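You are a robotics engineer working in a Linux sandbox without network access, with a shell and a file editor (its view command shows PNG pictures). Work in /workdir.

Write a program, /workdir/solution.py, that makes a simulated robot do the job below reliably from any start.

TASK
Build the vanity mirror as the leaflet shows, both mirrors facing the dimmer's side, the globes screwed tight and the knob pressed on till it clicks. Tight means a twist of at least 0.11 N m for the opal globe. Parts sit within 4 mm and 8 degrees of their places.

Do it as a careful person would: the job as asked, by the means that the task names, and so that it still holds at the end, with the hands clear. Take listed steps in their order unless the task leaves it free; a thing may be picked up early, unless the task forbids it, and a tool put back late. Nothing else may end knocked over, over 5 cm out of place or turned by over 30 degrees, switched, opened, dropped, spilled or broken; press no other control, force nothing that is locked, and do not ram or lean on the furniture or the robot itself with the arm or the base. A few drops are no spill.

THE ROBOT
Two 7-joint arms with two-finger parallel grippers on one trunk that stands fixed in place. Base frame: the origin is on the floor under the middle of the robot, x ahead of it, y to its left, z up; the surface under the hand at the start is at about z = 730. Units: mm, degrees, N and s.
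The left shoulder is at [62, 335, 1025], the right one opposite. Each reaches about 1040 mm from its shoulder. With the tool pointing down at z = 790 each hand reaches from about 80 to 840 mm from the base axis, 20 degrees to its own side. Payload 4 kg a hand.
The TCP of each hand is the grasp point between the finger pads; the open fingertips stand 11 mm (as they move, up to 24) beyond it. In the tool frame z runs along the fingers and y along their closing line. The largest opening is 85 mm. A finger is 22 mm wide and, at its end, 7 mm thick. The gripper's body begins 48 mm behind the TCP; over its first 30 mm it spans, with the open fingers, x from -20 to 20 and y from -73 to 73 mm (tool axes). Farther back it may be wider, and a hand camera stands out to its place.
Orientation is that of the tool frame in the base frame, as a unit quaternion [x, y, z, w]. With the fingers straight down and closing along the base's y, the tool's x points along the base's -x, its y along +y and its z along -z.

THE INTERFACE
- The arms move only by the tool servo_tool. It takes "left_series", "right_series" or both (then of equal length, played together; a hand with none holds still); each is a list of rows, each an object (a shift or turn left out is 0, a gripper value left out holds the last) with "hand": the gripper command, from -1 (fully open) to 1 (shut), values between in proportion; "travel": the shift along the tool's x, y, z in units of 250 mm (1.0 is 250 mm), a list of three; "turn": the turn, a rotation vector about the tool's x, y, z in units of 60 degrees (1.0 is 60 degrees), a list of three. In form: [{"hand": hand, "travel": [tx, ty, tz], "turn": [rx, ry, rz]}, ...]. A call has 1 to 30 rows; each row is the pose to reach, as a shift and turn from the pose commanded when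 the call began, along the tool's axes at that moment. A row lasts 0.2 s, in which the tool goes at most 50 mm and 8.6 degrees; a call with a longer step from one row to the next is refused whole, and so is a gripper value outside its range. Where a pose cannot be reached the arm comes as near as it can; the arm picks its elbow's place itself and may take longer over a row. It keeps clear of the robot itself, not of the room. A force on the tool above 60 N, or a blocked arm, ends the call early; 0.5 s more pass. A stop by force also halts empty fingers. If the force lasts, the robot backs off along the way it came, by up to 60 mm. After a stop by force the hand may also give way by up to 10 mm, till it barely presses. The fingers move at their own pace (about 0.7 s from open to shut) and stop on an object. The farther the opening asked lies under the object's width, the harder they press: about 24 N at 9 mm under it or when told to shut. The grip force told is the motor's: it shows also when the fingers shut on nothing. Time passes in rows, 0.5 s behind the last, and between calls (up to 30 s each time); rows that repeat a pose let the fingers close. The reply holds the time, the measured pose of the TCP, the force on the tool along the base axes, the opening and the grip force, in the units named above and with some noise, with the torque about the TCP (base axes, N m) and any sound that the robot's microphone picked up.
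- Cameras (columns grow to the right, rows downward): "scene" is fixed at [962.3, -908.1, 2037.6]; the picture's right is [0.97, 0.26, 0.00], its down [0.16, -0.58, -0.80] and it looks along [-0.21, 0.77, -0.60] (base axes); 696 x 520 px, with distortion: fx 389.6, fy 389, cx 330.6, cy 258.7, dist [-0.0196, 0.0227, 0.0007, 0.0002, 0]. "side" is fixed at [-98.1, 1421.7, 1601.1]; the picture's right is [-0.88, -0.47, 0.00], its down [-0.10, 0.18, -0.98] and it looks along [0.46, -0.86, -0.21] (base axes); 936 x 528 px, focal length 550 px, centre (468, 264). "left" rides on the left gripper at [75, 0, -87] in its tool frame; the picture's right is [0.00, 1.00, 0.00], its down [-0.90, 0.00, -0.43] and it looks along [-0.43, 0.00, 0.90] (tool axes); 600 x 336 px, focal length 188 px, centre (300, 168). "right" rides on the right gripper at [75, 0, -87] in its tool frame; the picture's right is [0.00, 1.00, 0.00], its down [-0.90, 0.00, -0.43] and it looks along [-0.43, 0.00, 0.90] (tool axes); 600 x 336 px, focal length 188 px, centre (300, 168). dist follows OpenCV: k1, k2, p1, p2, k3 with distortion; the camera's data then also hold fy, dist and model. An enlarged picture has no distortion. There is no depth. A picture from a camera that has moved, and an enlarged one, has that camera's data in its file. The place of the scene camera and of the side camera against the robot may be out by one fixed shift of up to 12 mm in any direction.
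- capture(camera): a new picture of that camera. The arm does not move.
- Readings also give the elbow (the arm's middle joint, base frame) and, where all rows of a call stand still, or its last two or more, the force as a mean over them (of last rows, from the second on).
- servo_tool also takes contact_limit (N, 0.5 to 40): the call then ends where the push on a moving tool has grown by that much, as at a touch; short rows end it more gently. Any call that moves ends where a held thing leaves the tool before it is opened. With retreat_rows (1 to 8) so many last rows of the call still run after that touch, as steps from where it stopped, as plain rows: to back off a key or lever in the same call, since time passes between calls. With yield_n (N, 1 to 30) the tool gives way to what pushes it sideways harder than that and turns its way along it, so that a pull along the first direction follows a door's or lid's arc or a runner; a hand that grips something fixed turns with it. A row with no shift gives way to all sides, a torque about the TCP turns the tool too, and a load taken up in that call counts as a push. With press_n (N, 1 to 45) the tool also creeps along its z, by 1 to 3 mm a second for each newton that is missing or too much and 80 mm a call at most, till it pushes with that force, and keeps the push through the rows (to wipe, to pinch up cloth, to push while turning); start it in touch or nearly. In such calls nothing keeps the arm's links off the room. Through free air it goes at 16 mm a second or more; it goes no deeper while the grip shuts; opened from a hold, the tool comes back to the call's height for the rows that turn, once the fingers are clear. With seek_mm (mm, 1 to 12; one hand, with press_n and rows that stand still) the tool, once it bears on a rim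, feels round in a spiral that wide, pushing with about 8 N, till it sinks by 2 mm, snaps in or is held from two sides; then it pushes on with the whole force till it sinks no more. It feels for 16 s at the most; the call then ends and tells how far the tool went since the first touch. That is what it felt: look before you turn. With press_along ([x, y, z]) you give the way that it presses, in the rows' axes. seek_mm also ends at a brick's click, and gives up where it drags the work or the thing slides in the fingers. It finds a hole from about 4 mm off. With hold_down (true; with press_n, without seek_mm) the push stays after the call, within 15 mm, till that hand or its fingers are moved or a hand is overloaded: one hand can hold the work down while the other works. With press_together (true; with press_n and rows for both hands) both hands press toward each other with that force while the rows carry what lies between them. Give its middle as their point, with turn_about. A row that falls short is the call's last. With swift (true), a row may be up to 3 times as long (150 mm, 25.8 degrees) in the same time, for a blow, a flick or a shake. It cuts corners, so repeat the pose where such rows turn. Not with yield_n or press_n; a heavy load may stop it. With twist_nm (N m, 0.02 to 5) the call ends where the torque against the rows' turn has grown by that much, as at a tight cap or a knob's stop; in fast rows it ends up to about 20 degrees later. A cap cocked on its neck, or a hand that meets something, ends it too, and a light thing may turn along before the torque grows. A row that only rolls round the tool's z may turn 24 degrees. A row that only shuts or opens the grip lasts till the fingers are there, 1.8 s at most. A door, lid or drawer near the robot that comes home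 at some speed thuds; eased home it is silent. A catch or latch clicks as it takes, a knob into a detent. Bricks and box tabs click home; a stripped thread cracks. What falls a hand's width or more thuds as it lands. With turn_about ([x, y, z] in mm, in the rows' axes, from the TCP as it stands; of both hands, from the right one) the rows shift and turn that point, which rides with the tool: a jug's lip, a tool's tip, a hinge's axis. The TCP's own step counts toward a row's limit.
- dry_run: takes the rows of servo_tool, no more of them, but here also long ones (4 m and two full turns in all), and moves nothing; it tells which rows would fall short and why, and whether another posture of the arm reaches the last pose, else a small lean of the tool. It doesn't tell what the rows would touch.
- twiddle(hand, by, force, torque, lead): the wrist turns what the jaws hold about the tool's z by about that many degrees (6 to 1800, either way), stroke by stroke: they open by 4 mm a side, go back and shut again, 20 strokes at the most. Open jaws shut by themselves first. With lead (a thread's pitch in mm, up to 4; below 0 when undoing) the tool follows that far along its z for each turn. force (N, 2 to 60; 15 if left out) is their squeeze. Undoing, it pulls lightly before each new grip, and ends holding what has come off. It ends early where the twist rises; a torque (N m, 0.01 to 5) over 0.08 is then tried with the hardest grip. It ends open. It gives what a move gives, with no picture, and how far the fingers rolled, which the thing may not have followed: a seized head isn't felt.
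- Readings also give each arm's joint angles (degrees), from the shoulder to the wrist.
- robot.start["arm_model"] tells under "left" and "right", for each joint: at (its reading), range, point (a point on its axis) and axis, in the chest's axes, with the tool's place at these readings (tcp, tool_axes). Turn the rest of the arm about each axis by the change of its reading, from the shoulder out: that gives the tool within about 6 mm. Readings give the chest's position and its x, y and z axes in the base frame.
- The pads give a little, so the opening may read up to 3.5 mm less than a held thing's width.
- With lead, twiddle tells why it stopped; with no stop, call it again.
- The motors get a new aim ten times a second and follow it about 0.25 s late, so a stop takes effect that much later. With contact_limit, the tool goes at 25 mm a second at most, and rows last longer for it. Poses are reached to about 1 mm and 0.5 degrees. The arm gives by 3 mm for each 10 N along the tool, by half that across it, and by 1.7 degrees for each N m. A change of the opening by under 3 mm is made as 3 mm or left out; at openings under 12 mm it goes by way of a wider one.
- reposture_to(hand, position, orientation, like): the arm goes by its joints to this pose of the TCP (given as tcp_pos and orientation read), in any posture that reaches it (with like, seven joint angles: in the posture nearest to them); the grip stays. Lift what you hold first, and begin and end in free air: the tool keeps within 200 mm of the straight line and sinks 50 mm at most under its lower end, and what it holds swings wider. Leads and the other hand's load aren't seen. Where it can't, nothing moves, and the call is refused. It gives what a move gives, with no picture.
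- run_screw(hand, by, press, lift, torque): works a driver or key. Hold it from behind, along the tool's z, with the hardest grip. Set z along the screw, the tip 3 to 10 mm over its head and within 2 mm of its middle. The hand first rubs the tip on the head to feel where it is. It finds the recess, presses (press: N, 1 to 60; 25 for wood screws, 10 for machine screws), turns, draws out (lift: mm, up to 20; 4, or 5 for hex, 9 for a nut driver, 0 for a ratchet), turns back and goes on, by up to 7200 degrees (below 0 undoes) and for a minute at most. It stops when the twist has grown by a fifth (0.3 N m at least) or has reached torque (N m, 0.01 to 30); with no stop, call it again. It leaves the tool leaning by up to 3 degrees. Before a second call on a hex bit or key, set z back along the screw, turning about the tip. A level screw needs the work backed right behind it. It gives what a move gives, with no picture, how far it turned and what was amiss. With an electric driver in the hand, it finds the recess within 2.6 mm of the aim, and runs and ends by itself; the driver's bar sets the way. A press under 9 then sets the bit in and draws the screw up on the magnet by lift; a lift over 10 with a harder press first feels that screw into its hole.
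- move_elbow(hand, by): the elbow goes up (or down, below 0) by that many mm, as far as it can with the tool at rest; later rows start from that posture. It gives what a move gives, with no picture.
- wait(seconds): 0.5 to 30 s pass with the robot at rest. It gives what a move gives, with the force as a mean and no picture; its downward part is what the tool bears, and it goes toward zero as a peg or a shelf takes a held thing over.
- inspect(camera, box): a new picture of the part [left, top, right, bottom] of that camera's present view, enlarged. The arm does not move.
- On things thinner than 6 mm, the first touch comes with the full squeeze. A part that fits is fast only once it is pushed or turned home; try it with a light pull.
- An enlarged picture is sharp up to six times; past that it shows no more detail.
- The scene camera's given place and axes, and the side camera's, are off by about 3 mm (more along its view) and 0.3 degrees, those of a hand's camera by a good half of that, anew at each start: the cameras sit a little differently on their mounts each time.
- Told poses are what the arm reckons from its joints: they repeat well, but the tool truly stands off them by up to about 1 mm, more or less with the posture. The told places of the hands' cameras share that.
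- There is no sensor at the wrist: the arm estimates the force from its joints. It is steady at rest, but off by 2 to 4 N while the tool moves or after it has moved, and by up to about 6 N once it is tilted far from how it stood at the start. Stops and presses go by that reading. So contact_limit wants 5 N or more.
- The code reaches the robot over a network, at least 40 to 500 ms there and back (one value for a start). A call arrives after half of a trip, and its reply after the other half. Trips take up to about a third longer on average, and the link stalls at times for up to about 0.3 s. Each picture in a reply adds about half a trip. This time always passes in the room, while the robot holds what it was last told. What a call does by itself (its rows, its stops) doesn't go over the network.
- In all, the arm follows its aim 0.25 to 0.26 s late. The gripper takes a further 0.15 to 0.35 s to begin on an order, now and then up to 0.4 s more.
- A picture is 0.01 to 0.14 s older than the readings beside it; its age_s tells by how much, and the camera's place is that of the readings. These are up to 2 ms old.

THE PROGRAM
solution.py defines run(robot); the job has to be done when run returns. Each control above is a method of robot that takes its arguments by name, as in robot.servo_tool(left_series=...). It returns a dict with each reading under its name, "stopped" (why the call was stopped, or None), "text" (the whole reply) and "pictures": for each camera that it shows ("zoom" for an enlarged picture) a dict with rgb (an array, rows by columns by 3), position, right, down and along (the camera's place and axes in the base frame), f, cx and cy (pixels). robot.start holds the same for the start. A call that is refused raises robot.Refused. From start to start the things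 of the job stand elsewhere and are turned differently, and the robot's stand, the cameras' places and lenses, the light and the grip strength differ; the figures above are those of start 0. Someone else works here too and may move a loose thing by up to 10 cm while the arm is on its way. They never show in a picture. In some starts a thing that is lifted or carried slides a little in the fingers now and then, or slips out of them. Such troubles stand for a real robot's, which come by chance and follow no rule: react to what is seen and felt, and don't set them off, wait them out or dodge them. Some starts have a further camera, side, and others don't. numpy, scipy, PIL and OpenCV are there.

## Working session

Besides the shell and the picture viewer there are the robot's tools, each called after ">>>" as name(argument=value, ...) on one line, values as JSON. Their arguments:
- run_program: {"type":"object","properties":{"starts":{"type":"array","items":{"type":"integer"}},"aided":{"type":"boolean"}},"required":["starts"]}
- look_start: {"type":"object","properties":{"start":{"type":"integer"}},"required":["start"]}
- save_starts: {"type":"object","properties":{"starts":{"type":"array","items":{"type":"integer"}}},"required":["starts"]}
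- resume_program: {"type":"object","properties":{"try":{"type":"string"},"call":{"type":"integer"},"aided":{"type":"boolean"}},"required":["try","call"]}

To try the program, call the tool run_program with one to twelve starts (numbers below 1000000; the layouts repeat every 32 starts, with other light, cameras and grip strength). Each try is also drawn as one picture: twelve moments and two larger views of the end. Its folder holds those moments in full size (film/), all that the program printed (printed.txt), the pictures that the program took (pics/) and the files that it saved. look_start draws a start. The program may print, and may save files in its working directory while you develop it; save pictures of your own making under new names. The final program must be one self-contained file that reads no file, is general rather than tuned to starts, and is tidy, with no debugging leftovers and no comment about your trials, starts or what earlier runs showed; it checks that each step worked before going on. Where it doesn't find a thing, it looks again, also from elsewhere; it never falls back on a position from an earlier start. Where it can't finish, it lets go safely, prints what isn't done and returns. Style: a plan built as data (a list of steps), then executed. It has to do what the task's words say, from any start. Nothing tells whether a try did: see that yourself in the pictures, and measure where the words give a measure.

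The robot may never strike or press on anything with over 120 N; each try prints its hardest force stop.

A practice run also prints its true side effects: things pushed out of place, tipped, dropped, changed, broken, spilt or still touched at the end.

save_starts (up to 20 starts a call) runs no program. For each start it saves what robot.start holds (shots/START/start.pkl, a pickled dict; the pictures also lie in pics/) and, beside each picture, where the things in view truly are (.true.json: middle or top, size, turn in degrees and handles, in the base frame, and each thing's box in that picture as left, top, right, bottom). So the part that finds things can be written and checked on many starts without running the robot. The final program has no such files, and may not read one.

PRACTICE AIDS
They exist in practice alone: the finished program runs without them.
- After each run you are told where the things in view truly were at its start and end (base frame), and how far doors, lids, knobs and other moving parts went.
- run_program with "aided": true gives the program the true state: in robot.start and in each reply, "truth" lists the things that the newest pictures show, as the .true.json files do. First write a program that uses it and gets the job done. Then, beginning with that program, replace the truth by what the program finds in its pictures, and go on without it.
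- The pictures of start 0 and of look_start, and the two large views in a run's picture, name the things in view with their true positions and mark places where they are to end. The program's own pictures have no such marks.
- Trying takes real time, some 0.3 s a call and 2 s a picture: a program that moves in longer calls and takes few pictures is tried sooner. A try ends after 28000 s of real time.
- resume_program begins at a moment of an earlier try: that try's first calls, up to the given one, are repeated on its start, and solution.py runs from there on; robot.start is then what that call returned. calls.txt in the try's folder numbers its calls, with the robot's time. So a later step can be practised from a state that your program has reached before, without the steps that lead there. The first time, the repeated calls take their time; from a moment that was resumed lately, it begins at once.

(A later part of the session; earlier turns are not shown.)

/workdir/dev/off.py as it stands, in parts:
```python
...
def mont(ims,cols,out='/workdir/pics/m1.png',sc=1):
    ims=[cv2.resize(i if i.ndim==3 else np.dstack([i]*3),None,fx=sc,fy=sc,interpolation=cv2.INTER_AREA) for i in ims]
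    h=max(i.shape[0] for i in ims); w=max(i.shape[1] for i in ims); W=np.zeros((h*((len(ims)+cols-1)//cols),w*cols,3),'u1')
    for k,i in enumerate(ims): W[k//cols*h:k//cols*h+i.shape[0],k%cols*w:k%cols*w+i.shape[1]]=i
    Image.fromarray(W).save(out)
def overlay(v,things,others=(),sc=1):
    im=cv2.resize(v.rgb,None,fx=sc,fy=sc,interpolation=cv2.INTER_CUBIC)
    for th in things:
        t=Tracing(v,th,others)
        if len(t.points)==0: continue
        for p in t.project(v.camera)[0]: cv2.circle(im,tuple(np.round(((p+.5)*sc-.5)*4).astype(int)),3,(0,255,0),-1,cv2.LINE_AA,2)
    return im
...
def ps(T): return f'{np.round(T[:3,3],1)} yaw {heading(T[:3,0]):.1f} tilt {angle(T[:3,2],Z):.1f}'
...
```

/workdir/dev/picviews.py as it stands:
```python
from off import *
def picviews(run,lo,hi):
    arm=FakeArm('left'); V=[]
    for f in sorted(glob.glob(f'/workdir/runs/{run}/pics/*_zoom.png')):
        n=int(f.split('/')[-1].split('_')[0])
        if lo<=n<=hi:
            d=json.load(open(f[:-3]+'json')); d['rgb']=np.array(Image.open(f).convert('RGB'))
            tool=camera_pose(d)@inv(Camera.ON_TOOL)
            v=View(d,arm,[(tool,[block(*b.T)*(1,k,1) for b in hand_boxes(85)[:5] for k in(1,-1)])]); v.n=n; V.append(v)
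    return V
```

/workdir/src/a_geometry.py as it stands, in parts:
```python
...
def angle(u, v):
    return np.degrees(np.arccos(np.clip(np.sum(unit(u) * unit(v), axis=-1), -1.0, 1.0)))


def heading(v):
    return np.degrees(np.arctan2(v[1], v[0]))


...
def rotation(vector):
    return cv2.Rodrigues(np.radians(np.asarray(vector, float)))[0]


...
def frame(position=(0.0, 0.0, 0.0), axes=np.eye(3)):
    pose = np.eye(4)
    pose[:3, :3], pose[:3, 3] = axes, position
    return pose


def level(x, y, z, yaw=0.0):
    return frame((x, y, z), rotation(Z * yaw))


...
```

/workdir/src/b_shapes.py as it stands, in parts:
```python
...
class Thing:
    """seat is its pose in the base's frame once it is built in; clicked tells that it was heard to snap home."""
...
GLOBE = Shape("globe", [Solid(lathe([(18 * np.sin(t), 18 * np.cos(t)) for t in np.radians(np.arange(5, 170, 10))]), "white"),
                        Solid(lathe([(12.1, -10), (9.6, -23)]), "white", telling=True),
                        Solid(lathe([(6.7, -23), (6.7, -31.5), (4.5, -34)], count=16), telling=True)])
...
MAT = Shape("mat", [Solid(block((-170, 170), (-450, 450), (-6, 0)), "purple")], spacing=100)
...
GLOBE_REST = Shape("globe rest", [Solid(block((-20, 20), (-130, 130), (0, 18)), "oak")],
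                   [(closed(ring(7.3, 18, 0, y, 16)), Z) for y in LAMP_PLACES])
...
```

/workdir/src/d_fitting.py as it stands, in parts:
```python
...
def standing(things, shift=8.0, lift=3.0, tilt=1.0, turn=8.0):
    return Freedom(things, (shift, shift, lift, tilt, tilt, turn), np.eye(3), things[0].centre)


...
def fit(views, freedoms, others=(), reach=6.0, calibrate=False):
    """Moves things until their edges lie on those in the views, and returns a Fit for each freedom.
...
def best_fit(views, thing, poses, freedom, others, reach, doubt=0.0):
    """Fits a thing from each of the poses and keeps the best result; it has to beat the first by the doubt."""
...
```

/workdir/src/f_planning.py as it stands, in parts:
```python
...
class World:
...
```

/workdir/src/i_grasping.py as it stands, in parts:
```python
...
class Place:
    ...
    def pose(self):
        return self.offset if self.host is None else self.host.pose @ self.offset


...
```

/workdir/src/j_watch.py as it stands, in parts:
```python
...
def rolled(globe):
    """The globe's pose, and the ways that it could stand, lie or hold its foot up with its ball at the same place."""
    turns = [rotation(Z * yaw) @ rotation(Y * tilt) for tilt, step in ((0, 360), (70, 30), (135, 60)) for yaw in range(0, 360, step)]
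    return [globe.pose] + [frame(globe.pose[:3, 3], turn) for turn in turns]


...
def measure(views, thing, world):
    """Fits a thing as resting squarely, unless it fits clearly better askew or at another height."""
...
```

View /workdir/pics/m27.png

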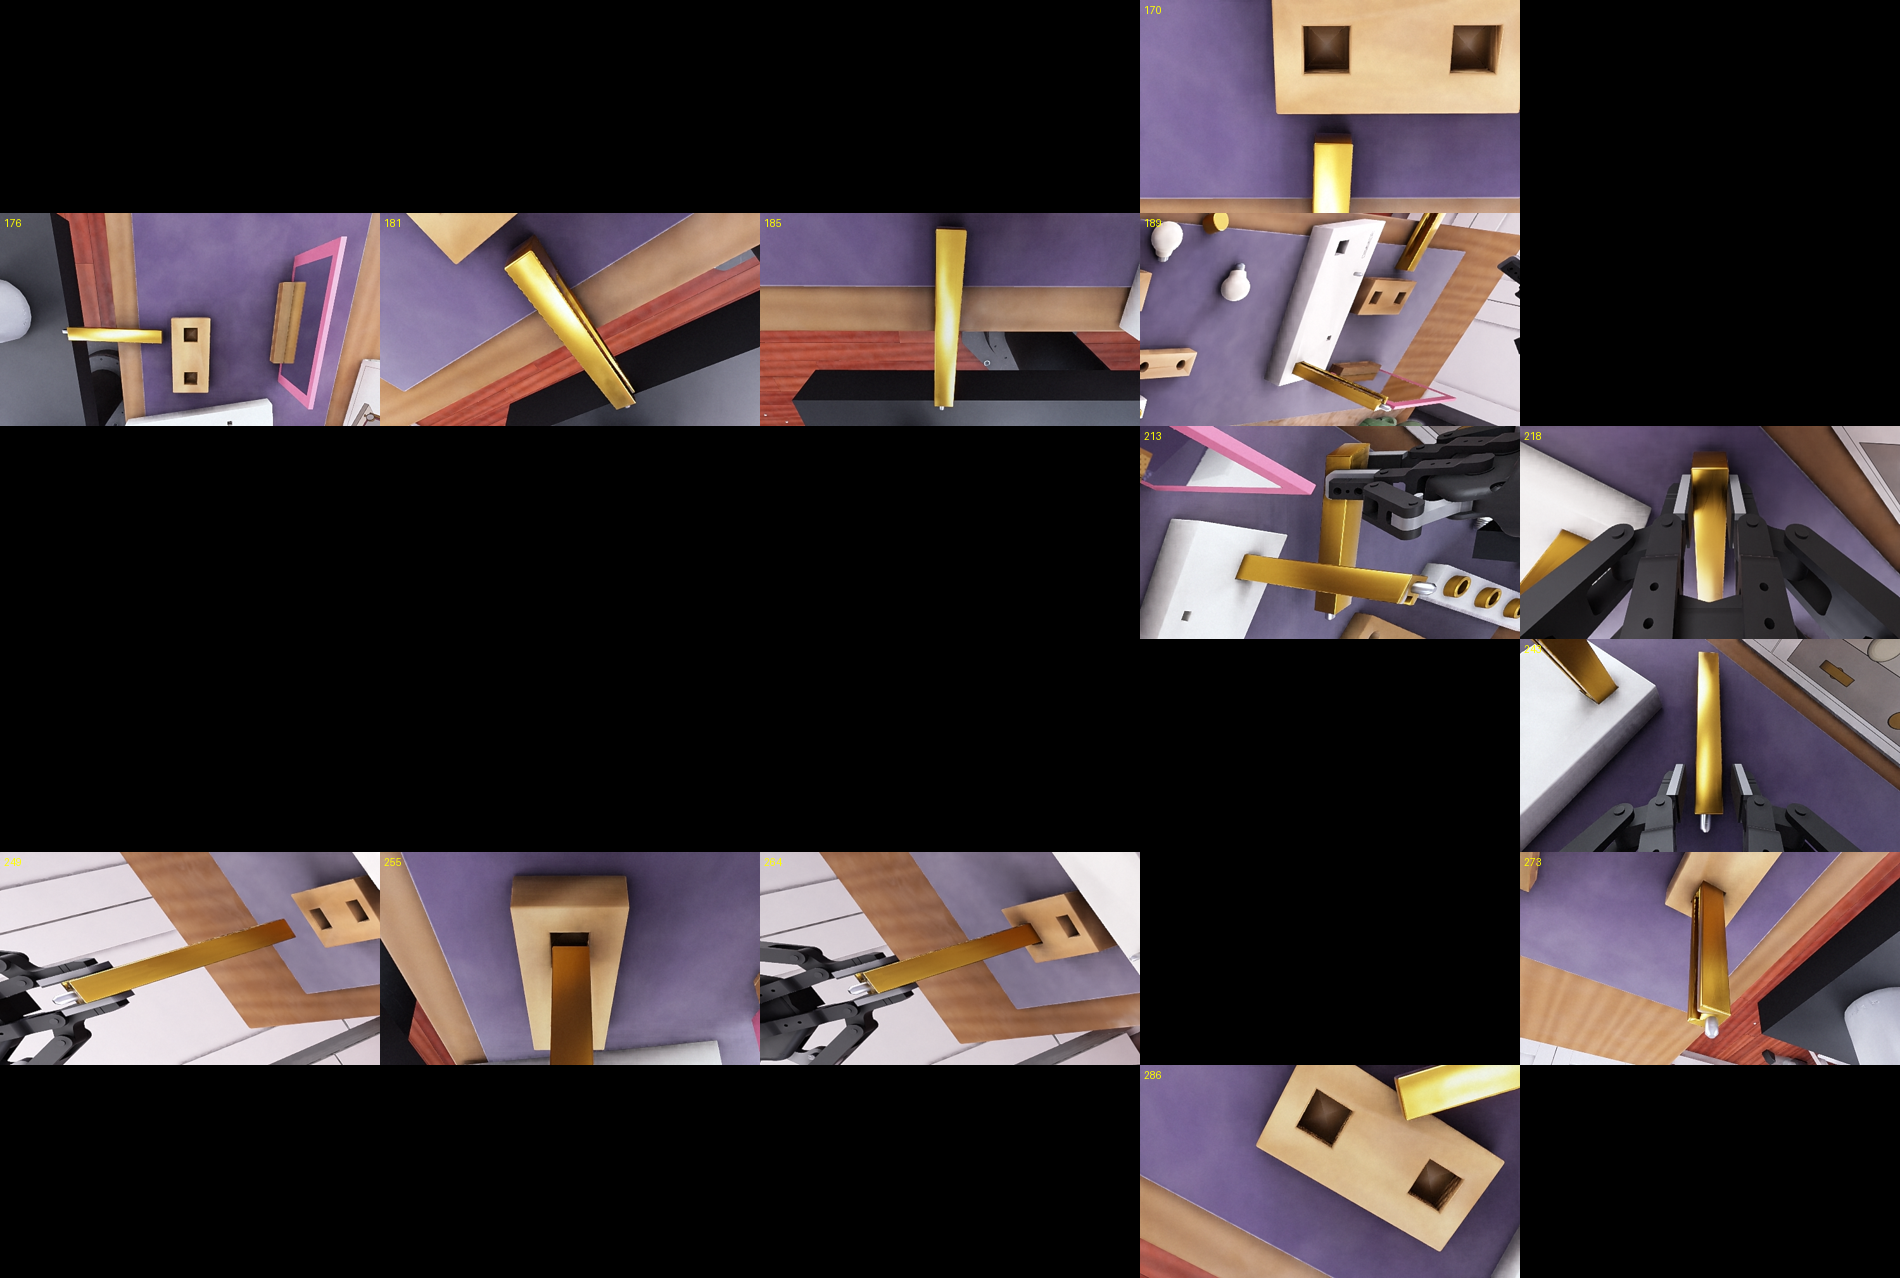

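>>> run_program(starts=[4022,5047,6072,7097,8122,9147,10172,11197], aided=false)

```text
start 4022: the program ran to its end; ended at 1452 s after 580 calls; force stops 0; side effects: none; picture: runs/041_start4022/film.png
truly, at the start (base frame, mm): vanity mirror base middle [413.0, 31.0, 756.0], turned -91.0 degrees; grooved post middle [307.0, 298.0, 822.0], turned -91.0 degrees; grooved post middle [306.0, 228.0, 822.0], turned 179.0 degrees; mirror panel middle [463.0, 310.0, 804.0], turned -91.0 degrees; light bar middle [544.0, -343.0, 752.0], turned -136.0 degrees; round magnifier middle [223.0, -87.0, 777.0], turned -148.0 degrees; opal globe middle [370.0, -158.0, 750.0], turned -87.0 degrees; opal globe middle [317.0, -88.0, 750.0], turned 20.0 degrees; opal globe middle [476.0, -148.0, 750.0], turned -107.0 degrees; opal globe middle [273.0, -359.0, 750.0], turned 94.0 degrees; dimmer knob middle [208.0, -181.0, 743.0], turned -49.0 degrees; oak globe rest middle [407.0, -259.0, 745.0], turned -91.0 degrees; vanity mirror leaflet middle [685.0, 31.0, 863.0], turned -88.0 degrees; purple work mat middle [388.0, 32.0, 733.0], turned -91.0 degrees; oak magnifier rest middle [297.0, -287.0, 747.0], turned -91.0 degrees; oak mirror rest middle [463.0, 310.0, 747.0], turned -91.0 degrees
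truly, at the end (base frame, mm): vanity mirror base middle [412.0, 31.0, 756.0], turned -91.0 degrees; grooved post middle [432.0, -69.0, 825.0], turned 89.0 degrees; grooved post middle [436.0, 131.0, 825.0], turned -91.0 degrees; mirror panel middle [434.0, 31.0, 829.0], turned -91.0 degrees; light bar middle [434.0, 31.0, 910.0], turned 89.0 degrees; round magnifier middle [383.0, 86.0, 791.0], turned -91.0 degrees; opal globe middle [433.0, -74.0, 941.0], turned -89.0 degrees; opal globe middle [436.0, 136.0, 941.0], turned -119.0 degrees; opal globe middle [435.0, 66.0, 941.0], turned -88.0 degrees; opal globe middle [434.0, -4.0, 941.0], turned -60.0 degrees; dimmer knob middle [382.0, -23.0, 775.0], turned 165.0 degrees
The vanity mirror is built.

start 5047: the program ran to its end; ended at 1561 s after 680 calls; force stops 0; side effects: none; picture: runs/041_start5047/film.png
truly, at the start (base frame, mm): vanity mirror base middle [464.0, 39.0, 756.0], turned 16.0 degrees; grooved post middle [355.0, 361.0, 822.0], turned -91.0 degrees; grooved post middle [354.0, 291.0, 822.0], turned 179.0 degrees; mirror panel middle [511.0, 374.0, 804.0], turned -91.0 degrees; light bar middle [553.0, -197.0, 752.0], turned -91.0 degrees; round magnifier middle [359.0, -176.0, 777.0], turned 37.0 degrees; opal globe middle [410.0, -184.0, 750.0], turned 135.0 degrees; opal globe middle [279.0, -53.0, 750.0], turned 44.0 degrees; opal globe middle [349.0, -310.0, 750.0], turned 59.0 degrees; opal globe middle [679.0, -162.0, 744.0], turned 0.0 degrees; dimmer knob middle [296.0, -139.0, 745.0], turned 13.0 degrees; oak globe rest middle [458.0, -196.0, 745.0], turned -91.0 degrees; oak magnifier rest middle [347.0, -224.0, 747.0], turned -91.0 degrees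; vanity mirror leaflet middle [743.0, 99.0, 863.0], turned -87.0 degrees; purple work mat middle [437.0, 95.0, 733.0], turned -91.0 degrees; oak mirror rest middle [511.0, 374.0, 747.0], turned -91.0 degrees
truly, at the end (base frame, mm): vanity mirror base middle [464.0, 40.0, 756.0], turned 16.0 degrees; grooved post middle [554.0, 88.0, 825.0], turned -164.0 degrees; grooved post middle [362.0, 34.0, 825.0], turned 16.0 degrees; mirror panel middle [458.0, 61.0, 829.0], turned 16.0 degrees; light bar middle [459.0, 61.0, 910.0], turned 16.0 degrees; round magnifier middle [420.0, -4.0, 791.0], turned 16.0 degrees; opal globe middle [560.0, 90.0, 941.0], turned 101.0 degrees; opal globe middle [425.0, 51.0, 941.0], turned 175.0 degrees; opal globe middle [493.0, 71.0, 941.0], turned 115.0 degrees; opal globe middle [358.0, 32.0, 941.0], turned -33.0 degrees; dimmer knob middle [525.0, 26.0, 775.0], turned -31.0 degrees; oak post rest middle [355.0, 326.0, 748.0], turned -91.0 degrees
The vanity mirror is built.

start 6072: the program ran to its end; ended at 1303 s after 580 calls; force stops 0; side effects: none; picture: runs/041_start6072/film.png
truly, at the start (base frame, mm): vanity mirror base middle [538.0, 190.0, 756.0], turned 149.0 degrees; grooved post middle [510.0, 445.0, 822.0], turned -90.0 degrees; grooved post middle [510.0, 375.0, 822.0], turned 180.0 degrees; mirror panel middle [665.0, 460.0, 804.0], turned -90.0 degrees; light bar middle [715.0, -110.0, 752.0], turned -90.0 degrees; round magnifier middle [793.0, -121.0, 771.0], turned -24.0 degrees; opal globe middle [719.0, 77.0, 750.0], turned 67.0 degrees; opal globe middle [576.0, -59.0, 750.0], turned -99.0 degrees; opal globe middle [522.0, -209.0, 750.0], turned -45.0 degrees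; opal globe middle [755.0, -295.0, 744.0], turned 151.0 degrees; dimmer knob middle [412.0, -149.0, 739.0], turned -64.0 degrees; oak magnifier rest middle [510.0, -140.0, 747.0], turned -90.0 degrees; oak post rest middle [510.0, 410.0, 748.0], turned -90.0 degrees; purple work mat middle [595.0, 180.0, 733.0], turned -90.0 degrees; oak globe rest middle [620.0, -110.0, 745.0], turned -90.0 degrees; oak mirror rest middle [665.0, 460.0, 747.0], turned -90.0 degrees
truly, at the end (base frame, mm): vanity mirror base middle [538.0, 190.0, 756.0], turned 149.0 degrees; grooved post middle [613.0, 120.0, 825.0], turned 149.0 degrees; grooved post middle [441.0, 222.0, 825.0], turned -31.0 degrees; mirror panel middle [527.0, 171.0, 829.0], turned 150.0 degrees; light bar middle [528.0, 171.0, 910.0], turned 150.0 degrees; round magnifier middle [601.0, 187.0, 791.0], turned 149.0 degrees; opal globe middle [437.0, 224.0, 941.0], turned -145.0 degrees; opal globe middle [558.0, 153.0, 941.0], turned -90.0 degrees; opal globe middle [498.0, 188.0, 941.0], turned -146.0 degrees; opal globe middle [619.0, 117.0, 941.0], turned -70.0 degrees; dimmer knob middle [506.0, 244.0, 775.0], turned 145.0 degrees; oak post rest middle [510.0, 410.0, 748.0], turned -90.0 degrees
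The vanity mirror is built.

start 7097: the program ran to its end; ended at 1474 s after 597 calls; force stops 0; side effects: none; picture: runs/041_start7097/film.png
truly, at the start (base frame, mm): vanity mirror base middle [511.0, 3.0, 756.0], turned 137.0 degrees; grooved post middle [448.0, 278.0, 822.0], turned -89.0 degrees; grooved post middle [449.0, 208.0, 822.0], turned -179.0 degrees; mirror panel middle [603.0, 295.0, 804.0], turned -89.0 degrees; light bar middle [660.0, -274.0, 752.0], turned -89.0 degrees; round magnifier middle [471.0, -216.0, 777.0], turned 75.0 degrees; opal globe middle [339.0, -235.0, 744.0], turned 157.0 degrees; opal globe middle [600.0, -308.0, 750.0], turned 112.0 degrees; opal globe middle [491.0, -395.0, 750.0], turned 24.0 degrees; opal globe middle [717.0, -347.0, 748.0], turned 46.0 degrees; dimmer knob middle [394.0, -359.0, 745.0], turned 74.0 degrees; oak magnifier rest middle [455.0, -307.0, 747.0], turned -89.0 degrees; purple work mat middle [536.0, 14.0, 733.0], turned -89.0 degrees; oak post rest middle [449.0, 243.0, 748.0], turned -89.0 degrees; oak globe rest middle [565.0, -276.0, 745.0], turned -89.0 degrees; oak mirror rest middle [603.0, 295.0, 747.0], turned -89.0 degrees
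truly, at the end (base frame, mm): vanity mirror base middle [512.0, 3.0, 756.0], turned 137.0 degrees; grooved post middle [424.0, 55.0, 825.0], turned -43.0 degrees; grooved post middle [570.0, -81.0, 825.0], turned 137.0 degrees; mirror panel middle [496.0, -13.0, 829.0], turned 137.0 degrees; light bar middle [497.0, -13.0, 910.0], turned -43.0 degrees; round magnifier middle [572.0, -12.0, 791.0], turned 137.0 degrees; opal globe middle [574.0, -84.0, 941.0], turned -156.0 degrees; opal globe middle [419.0, 58.0, 941.0], turned -146.0 degrees; opal globe middle [522.0, -37.0, 941.0], turned 162.0 degrees; opal globe middle [471.0, 11.0, 941.0], turned 129.0 degrees; dimmer knob middle [492.0, 62.0, 775.0], turned 151.0 degrees
The vanity mirror is built.

start 8122: the program ran to its end; ended at 1364 s after 610 calls; force stops 0; side effects: none; picture: runs/041_start8122/film.png
truly, at the start (base frame, mm): vanity mirror base middle [456.0, 109.0, 756.0], turned -159.0 degrees; grooved post middle [416.0, 346.0, 822.0], turned -91.0 degrees; grooved post middle [415.0, 276.0, 822.0], turned 179.0 degrees; mirror panel middle [571.0, 359.0, 804.0], turned -91.0 degrees; light bar middle [614.0, -211.0, 752.0], turned -91.0 degrees; round magnifier middle [402.0, -21.0, 777.0], turned 16.0 degrees; opal globe middle [373.0, -312.0, 750.0], turned -169.0 degrees; opal globe middle [461.0, -346.0, 750.0], turned -79.0 degrees; opal globe middle [723.0, -229.0, 744.0], turned -13.0 degrees; opal globe middle [569.0, -282.0, 750.0], turned 38.0 degrees; dimmer knob middle [464.0, -158.0, 745.0], turned 113.0 degrees; purple work mat middle [497.0, 80.0, 733.0], turned -91.0 degrees; vanity mirror leaflet middle [790.0, 130.0, 863.0], turned -90.0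 degrees; oak post rest middle [415.0, 311.0, 748.0], turned -91.0 degrees; oak mirror rest middle [571.0, 359.0, 747.0], turned -91.0 degrees; oak magnifier rest middle [408.0, -239.0, 747.0], turned -91.0 degrees
truly, at the end (base frame, mm): vanity mirror base middle [456.0, 109.0, 756.0], turned -159.0 degrees; grooved post middle [371.0, 52.0, 825.0], turned 22.0 degrees; grooved post middle [558.0, 125.0, 825.0], turned -159.0 degrees; mirror panel middle [464.0, 89.0, 829.0], turned -158.0 degrees; light bar middle [464.0, 89.0, 910.0], turned 22.0 degrees; round magnifier middle [497.0, 157.0, 791.0], turned -159.0 degrees; opal globe middle [497.0, 102.0, 941.0], turned -127.0 degrees; opal globe middle [562.0, 128.0, 941.0], turned -36.0 degrees; opal globe middle [432.0, 76.0, 941.0], turned -91.0 degrees; opal globe middle [367.0, 50.0, 941.0], turned 161.0 degrees; dimmer knob middle [394.0, 117.0, 775.0], turned -105.0 degrees
set the knob on its shaft: the right hand did not get through: stopped in row 5 (right hand): the held thing left the tool; the commanded pose is now the measured one
The vanity mirror is built.

start 9147: the program ran to its end; ended at 1332 s after 553 calls; force stops 0; side effects: none; picture: runs/041_start9147/film.png
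truly, at the start (base frame, mm): vanity mirror base middle [380.0, 106.0, 756.0], turned -171.0 degrees; grooved post middle [360.0, 295.0, 822.0], turned -90.0 degrees; grooved post middle [360.0, 225.0, 822.0], turned 180.0 degrees; mirror panel middle [515.0, 310.0, 804.0], turned -90.0 degrees; light bar middle [550.0, -330.0, 752.0], turned -87.0 degrees; round magnifier middle [348.0, -361.0, 777.0], turned 118.0 degrees; opal globe middle [629.0, -231.0, 746.0], turned -172.0 degrees; opal globe middle [299.0, -248.0, 750.0], turned 27.0 degrees; opal globe middle [623.0, -368.0, 748.0], turned -76.0 degrees; opal globe middle [344.0, -102.0, 750.0], turned 166.0 degrees; dimmer knob middle [269.0, -168.0, 743.0], turned -17.0 degrees; vanity mirror leaflet middle [742.0, 38.0, 863.0], turned -92.0 degrees; purple work mat middle [445.0, 30.0, 733.0], turned -90.0 degrees; oak mirror rest middle [515.0, 310.0, 747.0], turned -90.0 degrees; oak globe rest middle [470.0, -260.0, 745.0], turned -90.0 degrees; oak post rest middle [360.0, 260.0, 748.0], turned -90.0 degrees
truly, at the end (base frame, mm): vanity mirror base middle [380.0, 106.0, 756.0], turned -171.0 degrees; grooved post middle [285.0, 68.0, 825.0], turned 10.0 degrees; grooved post middle [482.0, 100.0, 825.0], turned -171.0 degrees; mirror panel middle [383.0, 84.0, 829.0], turned -171.0 degrees; light bar middle [384.0, 84.0, 910.0], turned 10.0 degrees; round magnifier middle [429.0, 144.0, 791.0], turned -171.0 degrees; opal globe middle [280.0, 66.0, 941.0], turned -88.0 degrees; opal globe middle [418.0, 90.0, 941.0], turned 109.0 degrees; opal globe middle [349.0, 78.0, 941.0], turned -15.0 degrees; opal globe middle [487.0, 102.0, 941.0], turned -133.0 degrees; dimmer knob middle [321.0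, 127.0, 775.0], turned 56.0 degrees
The vanity mirror is built.

start 10172: the program ran to its end; ended at 1437 s after 630 calls; force stops 0; side effects: none; picture: runs/041_start10172/film.png
truly, at the start (base frame, mm): vanity mirror base middle [370.0, 59.0, 756.0], turned 23.0 degrees; grooved post middle [306.0, 311.0, 822.0], turned -90.0 degrees; grooved post middle [306.0, 241.0, 822.0], turned -180.0 degrees; mirror panel middle [461.0, 327.0, 804.0], turned -90.0 degrees; light bar middle [489.0, -302.0, 752.0], turned -81.0 degrees; round magnifier middle [556.0, -348.0, 777.0], turned -78.0 degrees; opal globe middle [243.0, -196.0, 750.0], turned -110.0 degrees; opal globe middle [247.0, -76.0, 750.0], turned 107.0 degrees; opal globe middle [454.0, -111.0, 756.0], turned 16.0 degrees; opal globe middle [356.0, -136.0, 750.0], turned -122.0 degrees; dimmer knob middle [345.0, -346.0, 745.0], turned -71.0 degrees; purple work mat middle [391.0, 46.0, 733.0], turned -90.0 degrees; vanity mirror leaflet middle [685.0, 20.0, 863.0], turned -89.0 degrees; oak globe rest middle [416.0, -243.0, 745.0], turned -90.0 degrees; oak magnifier rest middle [307.0, -274.0, 747.0], turned -90.0 degrees; oak post rest middle [306.0, 276.0, 748.0], turned -90.0 degrees
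truly, at the end (base frame, mm): vanity mirror base middle [370.0, 59.0, 756.0], turned 23.0 degrees; grooved post middle [454.0, 118.0, 825.0], turned -157.0 degrees; grooved post middle [269.0, 41.0, 825.0], turned 23.0 degrees; mirror panel middle [362.0, 80.0, 829.0], turned 23.0 degrees; light bar middle [362.0, 80.0, 910.0], turned -157.0 degrees; round magnifier middle [331.0, 10.0, 791.0], turned 22.0 degrees; opal globe middle [329.0, 66.0, 941.0], turned 59.0 degrees; opal globe middle [394.0, 93.0, 941.0], turned 77.0 degrees; opal globe middle [265.0, 39.0, 941.0], turned -41.0 degrees; opal globe middle [458.0, 120.0, 941.0], turned 77.0 degrees; dimmer knob middle [432.0, 53.0, 775.0], turned -151.0 degrees
set globe 1 in its socket: the globe is not seen at its place
The vanity mirror is built.

start 11197: the program ran to its end; ended at 1341 s after 544 calls; force stops 0; side effects: none; picture: runs/041_start11197/film.png
truly, at the start (base frame, mm): vanity mirror base middle [501.0, 186.0, 756.0], turned 155.0 degrees; grooved post middle [415.0, 407.0, 822.0], turned -91.0 degrees; grooved post middle [415.0, 337.0, 822.0], turned 179.0 degrees; mirror panel middle [571.0, 420.0, 804.0], turned -91.0 degrees; light bar middle [590.0, -211.0, 752.0], turned -97.0 degrees; round magnifier middle [636.0, 27.0, 777.0], turned -61.0 degrees; opal globe middle [567.0, -31.0, 750.0], turned -77.0 degrees; opal globe middle [408.0, 5.0, 750.0], turned -26.0 degrees; opal globe middle [711.0, -252.0, 744.0], turned -49.0 degrees; opal globe middle [340.0, -129.0, 750.0], turned 99.0 degrees; dimmer knob middle [707.0, -178.0, 739.0], turned 28.0 degrees; purple work mat middle [498.0, 141.0, 733.0], turned -91.0 degrees; oak globe rest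 middle [519.0, -150.0, 745.0], turned -91.0 degrees; oak magnifier rest middle [409.0, -178.0, 747.0], turned -91.0 degrees; vanity mirror leaflet middle [790.0, 142.0, 863.0], turned -89.0 degrees; oak post rest middle [415.0, 372.0, 748.0], turned -91.0 degrees
truly, at the end (base frame, mm): vanity mirror base middle [501.0, 186.0, 756.0], turned 155.0 degrees; grooved post middle [582.0, 123.0, 825.0], turned 155.0 degrees; grooved post middle [401.0, 208.0, 825.0], turned -25.0 degrees; mirror panel middle [491.0, 166.0, 829.0], turned 155.0 degrees; light bar middle [491.0, 166.0, 910.0], turned -25.0 degrees; round magnifier middle [564.0, 189.0, 791.0], turned 155.0 degrees; opal globe middle [396.0, 210.0, 941.0], turned -79.0 degrees; opal globe middle [523.0, 152.0, 941.0], turned 162.0 degrees; opal globe middle [587.0, 122.0, 941.0], turned 160.0 degrees; opal globe middle [459.0, 181.0, 941.0], turned -119.0 degrees; dimmer knob middle [464.0, 236.0, 775.0], turned -27.0 degrees; oak post rest middle [415.0, 372.0, 748.0], turned -91.0 degrees
The vanity mirror is built.
```

```bash
cd /workdir; for r in 039_start28 041_start10172; do n=$(grep -m1 twiddle runs/$r/calls.txt | cut -d' ' -f1); echo $r first twiddle $n; ls runs/$r/pics/*_zoom.png | sed 's/.*\///; s/_zoom.png//' | awk -v n=$n '$1>n-95 && $1<n+3' | tr '\n' ' '; echo; done
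python - <<'E'
from PIL import Image, ImageDraw
import glob,re
r='041_start10172'
n0=int([l for l in open(f'runs/{r}/calls.txt') if 'twiddle' in l][0].split()[0])
fs=[f for f in sorted(glob.glob(f'runs/{r}/pics/*_zoom.png')) if n0-95<int(f.split('/')[-1][:3])<n0+1][-42:]
M=Image.new('RGB',(6*320,7*180))
for i,f in enumerate(fs):
    im=Image.open(f).convert('RGB').resize((320,180)); ImageDraw.Draw(im).text((4,4),f.split('/')[-1][:3],fill=(255,255,0)); M.paste(im,((i%6)*320,(i//6)*180))
M.save('pics/m28.png')
E
```

```text
039_start28 first twiddle 346
252 255 258 268 269 270 273 274 275 279 280 281 284 285 286 287 291 294 302 305 309 311 312 315 316 317 320 321 322 326 327 330 332 333 334 336 338 340 342 347 
041_start10172 first twiddle 378
284 285 286 289 290 291 292 296 299 305 308 313 314 315 318 319 320 323 324 325 328 329 333 335 336 337 339 341 343 345 349 351 355 358 365 366 369 370 373 374 379 
```

View /workdir/pics/m28.png

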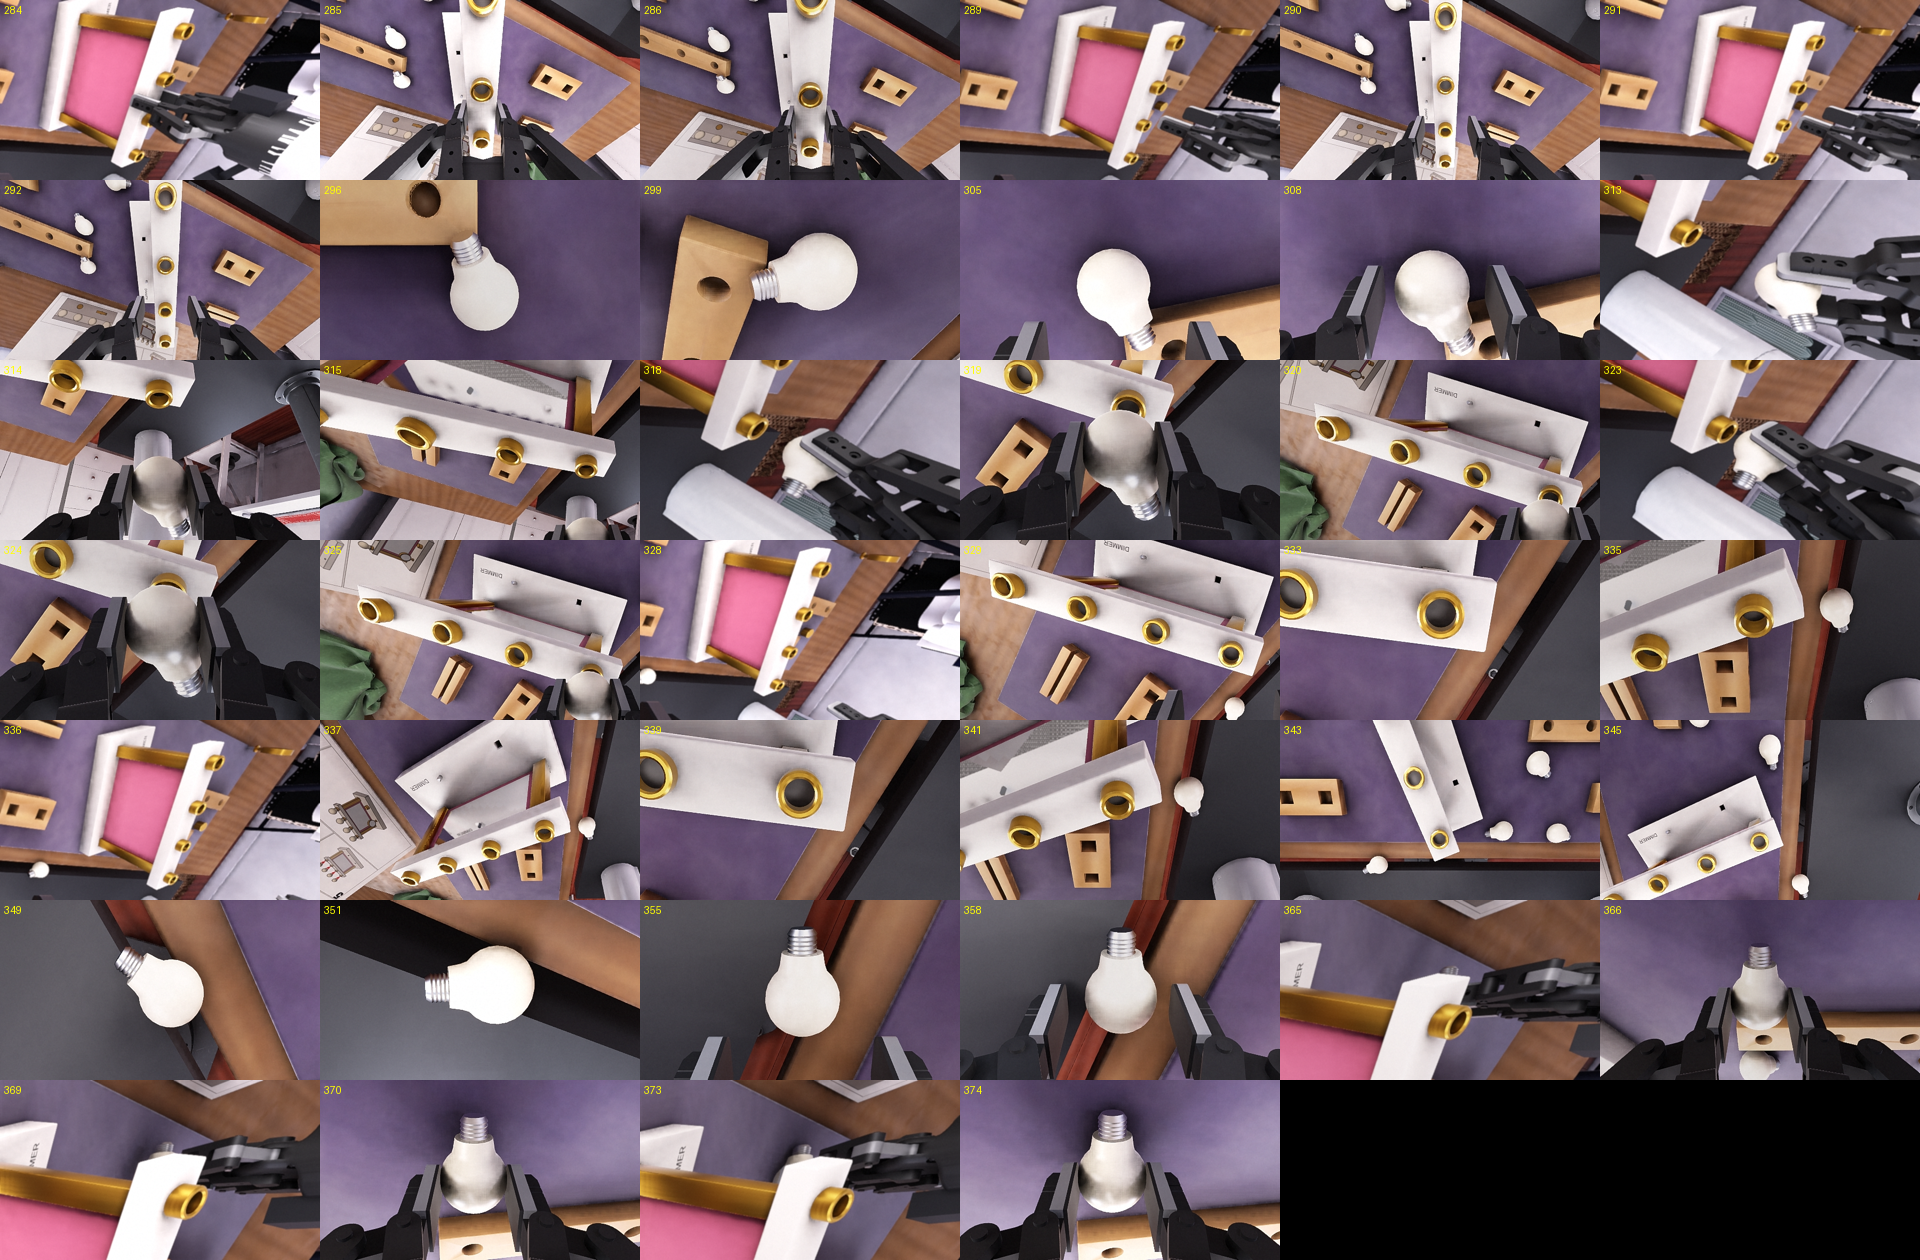

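```bash
cd /workdir; export PYTHONPATH=$PYTHONPATH:/workdir/dev; grep -n "GLOBE" src/b_shapes.py src/h_finding.py src/i_grasping.py src/f_planning.py | cut -c1-220; grep -n -A9 "^GLOBE = " src/b_shapes.py; grep -n -A8 "class Solid" src/b_shapes.py; sed -n 1,42p src/c_pictures.py; sed -n 13,44p dev/off.py | cut -c1-260
```

```text
src/b_shapes.py:108:GLOBE = Shape("globe", [Solid(lathe([(18 * np.sin(t), 18 * np.cos(t)) for t in np.radians(np.arange(5, 170, 10))]), "white"),
src/b_shapes.py:126:GLOBE_REST = Shape("globe rest", [Solid(block((-20, 20), (-130, 130), (0, 18)), "oak")],
src/h_finding.py:22:              POST_REST: [Lie(UP, 0, 180)], GLOBE_REST: [Lie(UP, 0, 180)], MAGNIFIER_REST: [Lie(UP, 0, 180)],
src/h_finding.py:23:              GLOBE: [Lie((0, 70.5, 0), 18, 360), Lie(UP, 41.5, 0, GLOBE_REST)],
src/h_finding.py:30:SECOND_GUESSES = {GLOBE: (14, range(0, 360, 45)), MAGNIFIER: (24, (0, 22, -22, 180)), KNOB: (10, (0,))}
src/i_grasping.py:49:    GLOBE: Handling(GLOBE, 36.0, [0 * Z], [Y + slope * Z for slope in SLOPES], (0, 20, 35, 50, 70, 85, 100, 125, 150),
src/i_grasping.py:60:    BAR: (GLOBE_REST, 0.0, [level(0, 0, 18, 90)]),
src/i_grasping.py:61:    GLOBE: (GLOBE_REST, 11.0, [level(0, y, 41) for y in LAMP_PLACES]),
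src/i_grasping.py:65:          GLOBE: [(10, USUAL_LIES[GLOBE][0])], MAGNIFIER: [(12, USUAL_LIES[MAGNIFIER][0]), (25, USUAL_LIES[MAGNIFIER][1])],
src/i_grasping.py:87:    if thing.shape not in (GLOBE, KNOB):
src/f_planning.py:4:STOCK = {BASE: 1, LEAFLET: 1, BAR: 1, POST: 2, PANEL: 1, POST_REST: 1, GLOBE_REST: 1, MAGNIFIER_REST: 1,
src/f_planning.py:5:         GLOBE: 4, MAGNIFIER: 1, KNOB: 1}
108:GLOBE = Shape("globe", [Solid(lathe([(18 * np.sin(t), 18 * np.cos(t)) for t in np.radians(np.arange(5, 170, 10))]), "white"),
109-                        Solid(lathe([(12.1, -10), (9.6, -23)]), "white", telling=True),
110-                        Solid(lathe([(6.7, -23), (6.7, -31.5), (4.5, -34)], count=16), telling=True)])
111-MAGNIFIER = Shape("magnifier", [Solid(np.vstack([upright(ring(26, 0, count=40), y) for y in (-6, 6)]), "brass"),
112-                                Solid(lathe([(3, -25.5), (3, -34)], count=12), "brass"),
113-                                Solid(lathe([(3, -33.5), (8, -36.5), (8, -40)], count=20), "brass"),
114-                                Solid(block((-4, 4), (-4, 4), (-56, -40)))],
115-                  [(closed(upright(ring(23, 0), -6)), -Y)])
116-KNOB = Shape("knob", [Solid(lathe([(12.2, 0), (13, 0.8), (13, 17.2), (12.2, 18)]), "brass")],
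117-             [(closed(ring(3.4, 0, count=12)), -Z)])
4:class Solid:
5-    """A convex piece of one colour, with its faces and edges; a telling one shows which way its thing is turned."""
6-
7-    def __init__(self, points, tone=None, telling=False):
8-        hull = ConvexHull(points)
9-        self.tone, self.telling = tone, telling
10-        self.corners = hull.points[hull.vertices]
11-        self.centre = self.corners.mean(axis=0)
12-        self.radius = norm(self.corners - self.centre, axis=1).max()

# ---------------------------------------------------------------- pictures

def between(values, a, b, c=np.inf, d=np.inf):
    """1 from b to c, falling to 0 at a and at d."""
    rising = np.clip((values - a) / (b - a), 0, 1)
    return rising if c == np.inf else rising * np.clip((d - values) / (d - c), 0, 1)


def tones_of(rgb):
    """How much each pixel looks like each material."""
    hue, saturation, value = cv2.split(cv2.cvtColor(rgb, cv2.COLOR_RGB2HSV))
    warm = wrap(hue)
    gilt = saturation + 0.2 * between(warm, 30, 43) + 0.3 * between(warm, 42, 52)
    glare = 0.5 * between(rgb.min(axis=2), 0.88, 0.96)
    purple = between(hue, 235, 250, 302, 315) * between(saturation, 0.10, 0.17) * between(value, 0.95, 0.85)
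    return {"white": between(saturation, 0.20, 0.12) * between(value, 0.45, 0.62),
            "brass": np.maximum(between(warm, 10, 18, 62, 72) * between(gilt, 0.58, 0.70) * between(value, 0.1, 0.2), glare),
            "oak": between(warm, 18, 25, 50, 60) * between(saturation, 0.10, 0.18, 0.58, 0.68) * between(value, 0.3, 0.5),
            "pink": np.maximum(between(warm, -62, -48, -8, 2) * between(saturation, 0.08, 0.16)
                               * between(value + saturation, 0.7, 0.9), glare),
            "paper": between(saturation, 0.36, 0.26) * between(value, 0.3, 0.45) * (1 - purple), "purple": purple}


def white_balance(rgb, mat_hue=274.0):
    """Gains for red, green and blue that take out a warm or cool cast, which shows in the hue of the mat."""
    smooth = cv2.GaussianBlur(rgb.astype(np.float32) / 255, (0, 0), 1.5)
    hue, saturation, value = cv2.split(cv2.cvtColor(smooth, cv2.COLOR_RGB2HSV))
    mat = (np.abs(hue - mat_hue) < 58) & (saturation > 0.18) & (value > 0.15) & (value < 0.8)
    if mat.mean() < 0.03:
        return np.ones(3, np.float32)
    gains = np.float32(np.linspace(0.85, 1.15, 61)[:, None] ** (-1, 0, 0.7))
    hues = cv2.cvtColor(gains[None] * np.median(smooth[mat], axis=0), cv2.COLOR_RGB2HSV)[0, :, 0]
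    return gains[np.abs(hues - mat_hue).argmin()]


def camera_pose(picture):
    """The told pose of a picture's camera, with the columns right, down and along."""
    axes = np.array([picture[key] for key in ("right", "down", "along")]).T
    return frame(picture["position"], Rotation.from_matrix(axes).as_matrix())


    f=sorted(glob.glob(f'/workdir/runs/0[01]0_start{start}/data.pkl')+glob.glob(f'/workdir/runs/00*_start{start}/data.pkl'))[-1]
    log,tr=pickle.load(open(f,'rb')); arms={s:FakeArm(s) for s in('left','right')}
    return [mkview(d,arms) for d in log],truth_things(tr),arms
STARTS=[1,2,3,5,6,7,8,9,10,15]
def mont(ims,cols,out='/workdir/pics/m1.png',sc=1):
    ims=[cv2.resize(i if i.ndim==3 else np.dstack([i]*3),None,fx=sc,fy=sc,interpolation=cv2.INTER_AREA) for i in ims]
    h=max(i.shape[0] for i in ims); w=max(i.shape[1] for i in ims); W=np.zeros((h*((len(ims)+cols-1)//cols),w*cols,3),'u1')
    for k,i in enumerate(ims): W[k//cols*h:k//cols*h+i.shape[0],k%cols*w:k%cols*w+i.shape[1]]=i
    Image.fromarray(W).save(out)
def overlay(v,things,others=(),sc=1):
    im=cv2.resize(v.rgb,None,fx=sc,fy=sc,interpolation=cv2.INTER_CUBIC)
    for th in things:
        t=Tracing(v,th,others)
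        if len(t.points)==0: continue
        for p in t.project(v.camera)[0]: cv2.circle(im,tuple(np.round(((p+.5)*sc-.5)*4).astype(int)),3,(0,255,0),-1,cv2.LINE_AA,2)
    return im
def fs(f): return f'seen {f.seen:.0f} e {f.edges:.2f} c {f.colour:.2f} m {f.marks:.2f} q {f.quality:.2f}'
def ps(T): return f'{np.round(T[:3,3],1)} yaw {heading(T[:3,0]):.1f} tilt {angle(T[:3,2],Z):.1f}'
def calib(V,T):
    b=[t for t in T if t.shape is BASE][0]; p0=b.pose.copy()
    f=fit([v for v in V if v.tag=='calib'],[standing([b],10,1.5,LEVEL,5)],T,5,True)[0]
    return b,p0,f
def crop(v,th,T,rad,size=330,sc=2,pt=None):
    im=overlay(v,[th],T,sc); p,d=v.project(th.centre if pt is None else pt); c=((p+.5)*sc).astype(int); r=int(rad*v.f/d*sc)
    im=cv2.copyMakeBorder(im,r+200,r+200,r+200,r+200,0); c=c+200
    return cv2.resize(im[c[1]:c[1]+2*r,c[0]:c[0]+2*r],(size,size),interpolation=cv2.INTER_AREA)
def toneim(v):
    t=v.tones; cols=dict(white=(255,255,255),brass=(255,255,0),oak=(110,60,20),pink=(255,0,0),purple=(0,0,160))
    im=np.zeros(v.rgb.shape,np.float32)
    for k in ('purple','oak','white','pink','brass'):
        im=im*(1-t[k][...,None])+t[k][...,None]*cols[k]
    return im.astype('u1')
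```

```bash
cd /workdir; export PYTHONPATH=$PYTHONPATH:/workdir/dev; cat > dev/t_prop.py <<'E'
from picviews import *
import builtins
V=picviews('041_start10172',296,299)
rest=Thing(GLOBE_REST,level(416,-243,736,0))
mat=Thing(MAT,level(391,46,730,0))
g=Thing(GLOBE,frame((456,-103,754),rotation(Y*70)))
W=World([rest,g]); W.mat=mat
fr=lambda: standing([g],8,5,6,12)
res=[]
for tilt in (70,100):
  for yaw in range(0,360,30):
    g.pose=frame((456,-103,754),rotation(Z*yaw)@rotation(Y*tilt)); f=fit(V,[fr()],W.things,8)[0]
    res.append((f.merit,tilt,yaw,fs(f),np.round(g.pose[:3,3],1),round(heading(g.pose[:3,2])),round(angle(g.pose[:3,2],Z)),g.pose))
res.sort(key=lambda r:-r[0])
for r in res[:8]: print('%.2f'%r[0],*r[1:-1])
g.pose=res[0][-1]; ims=[overlay(v,[g],W.things) for v in V]
g.pose=frame((456,-103,754),rotation(Y*70))
best_fit(V[:1],g,rolled(g),lambda: standing([g], 8, 3, 2, 12),W.things,8); print('first',ps(g.pose),heading(g.pose[:3,2]))
f=measure(V,g,W); print('measure',fs(f),ps(g.pose),heading(g.pose[:3,2]))
mont(ims+[overlay(v,[g],W.things) for v in V],2)
E
python dev/t_prop.py; sed -n 44,58p src/i_grasping.py; sed -n 82,96p src/i_grasping.py
```

```text
1.27 100 30 seen 377 e 0.89 c 0.97 m 0.78 q 0.88 [ 461.9 -109.4  754.7] 19 110
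1.11 70 150 seen 272 e 0.82 c 0.88 m 0.66 q 0.78 [ 461.8 -109.3  755.1] 161 42
1.05 70 30 seen 290 e 0.81 c 0.80 m 0.61 q 0.75 [ 461.8 -109.4  754.9] 21 67
0.95 100 60 seen 314 e 0.77 c 0.82 m 0.47 q 0.71 [ 461.7 -109.3  755.1] 43 85
0.88 70 180 seen 287 e 0.76 c 0.82 m 0.34 q 0.71 [ 461.7 -109.3  755.1] 175 42
0.83 70 60 seen 296 e 0.73 c 0.76 m 0.34 q 0.66 [ 461.8 -109.4  755. ] 37 69
0.81 70 90 seen 331 e 0.70 c 0.74 m 0.37 q 0.62 [ 461.8 -109.3  755.1] 62 71
0.71 70 210 seen 304 e 0.69 c 0.77 m 0.17 q 0.62 [ 461.7 -109.3  755.1] -153 43
first [ 461.6 -109.3  753.3] yaw 21.4 tilt 70.1 21.068962512317253
measure seen 382 e 0.89 c 0.97 m 0.79 q 0.88 [ 461.9 -109.4  754.8] yaw 180.0 tilt 110.1 19.30576543051155
    POST: Handling(POST, 20.0, [128 * Z, 80 * Z, 30 * Z], (X, Y), range(0, 91, 15),
                   ((0, 22, 0), (7, 5, 13), (-7, 5, 13)), stand_off=70),
    PANEL: Handling(PANEL, 6.0, [114 * Z], (Y,), (0, 15, 30), ((-5, 16, 0),)),
    BAR: Handling(BAR, 34.0, [(x, 0, 10) for x in (0, 30, -30)], (Y,), (0, 15, 30, 45),
                  ((0, 7, 0), (6, 5, 4), (-6, 5, 4), (0, 1.5, 15)), (0, 180), slack=1.5),
    GLOBE: Handling(GLOBE, 36.0, [0 * Z], [Y + slope * Z for slope in SLOPES], (0, 20, 35, 50, 70, 85, 100, 125, 150),
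                    ((0, 13, 0), (0, 9, 2.5), (0, 4, 35)), ALL_ROUND, wobble=4, foot=-27 * Z, slack=2.0),
    MAGNIFIER: Handling(MAGNIFIER, 52.0, [0 * Z], [X + slope * Z for slope in SLOPES], (0, 10, 17, 25, 35, 45, 60, 75, 90, 105),
                        ((0, 16, 0), (8, 3, 11), (-8, 3, 11), (0, 3, 11)), wobble=2, stand_off=60),
    KNOB: Handling(KNOB, 26.0, [10 * Z, 13 * Z, 5 * Z], (Y,), (0, 10, 17, 25, 35, 45, 60, 90, 135, 180),
                   ((0, 7, 0), (4, 5, 3), (-4, 5, 3), (8, 3, 6), (-8, 3, 6), (0, 2, 15)), ALL_ROUND,
                   wobble=2, stand_off=40),
}
NESTS = {
    POST: (POST_REST, 20.0, [level(0, y, 5, yaw) for y in (-35, 35) for yaw in range(0, 360, 90)]),
    return tools @ frame(-Z * distance)


def levelled(thing):
    """The pose of a thing that is round about its z, turned about it so that its y is level."""
    if thing.shape not in (GLOBE, KNOB):
        return thing.pose
    up = thing.pose[2, :3]
    return thing.pose @ level(0, 0, 0, heading(-up) if angle(up, Z) > 3 else -heading(thing.pose[:3, 0]))


class Access:
    """What it costs an arm to hold a part at a place with each of the grasps, and to let go of it there."""

    def __init__(self, room, arm, handling, place, grasps, margin=1.5):
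```

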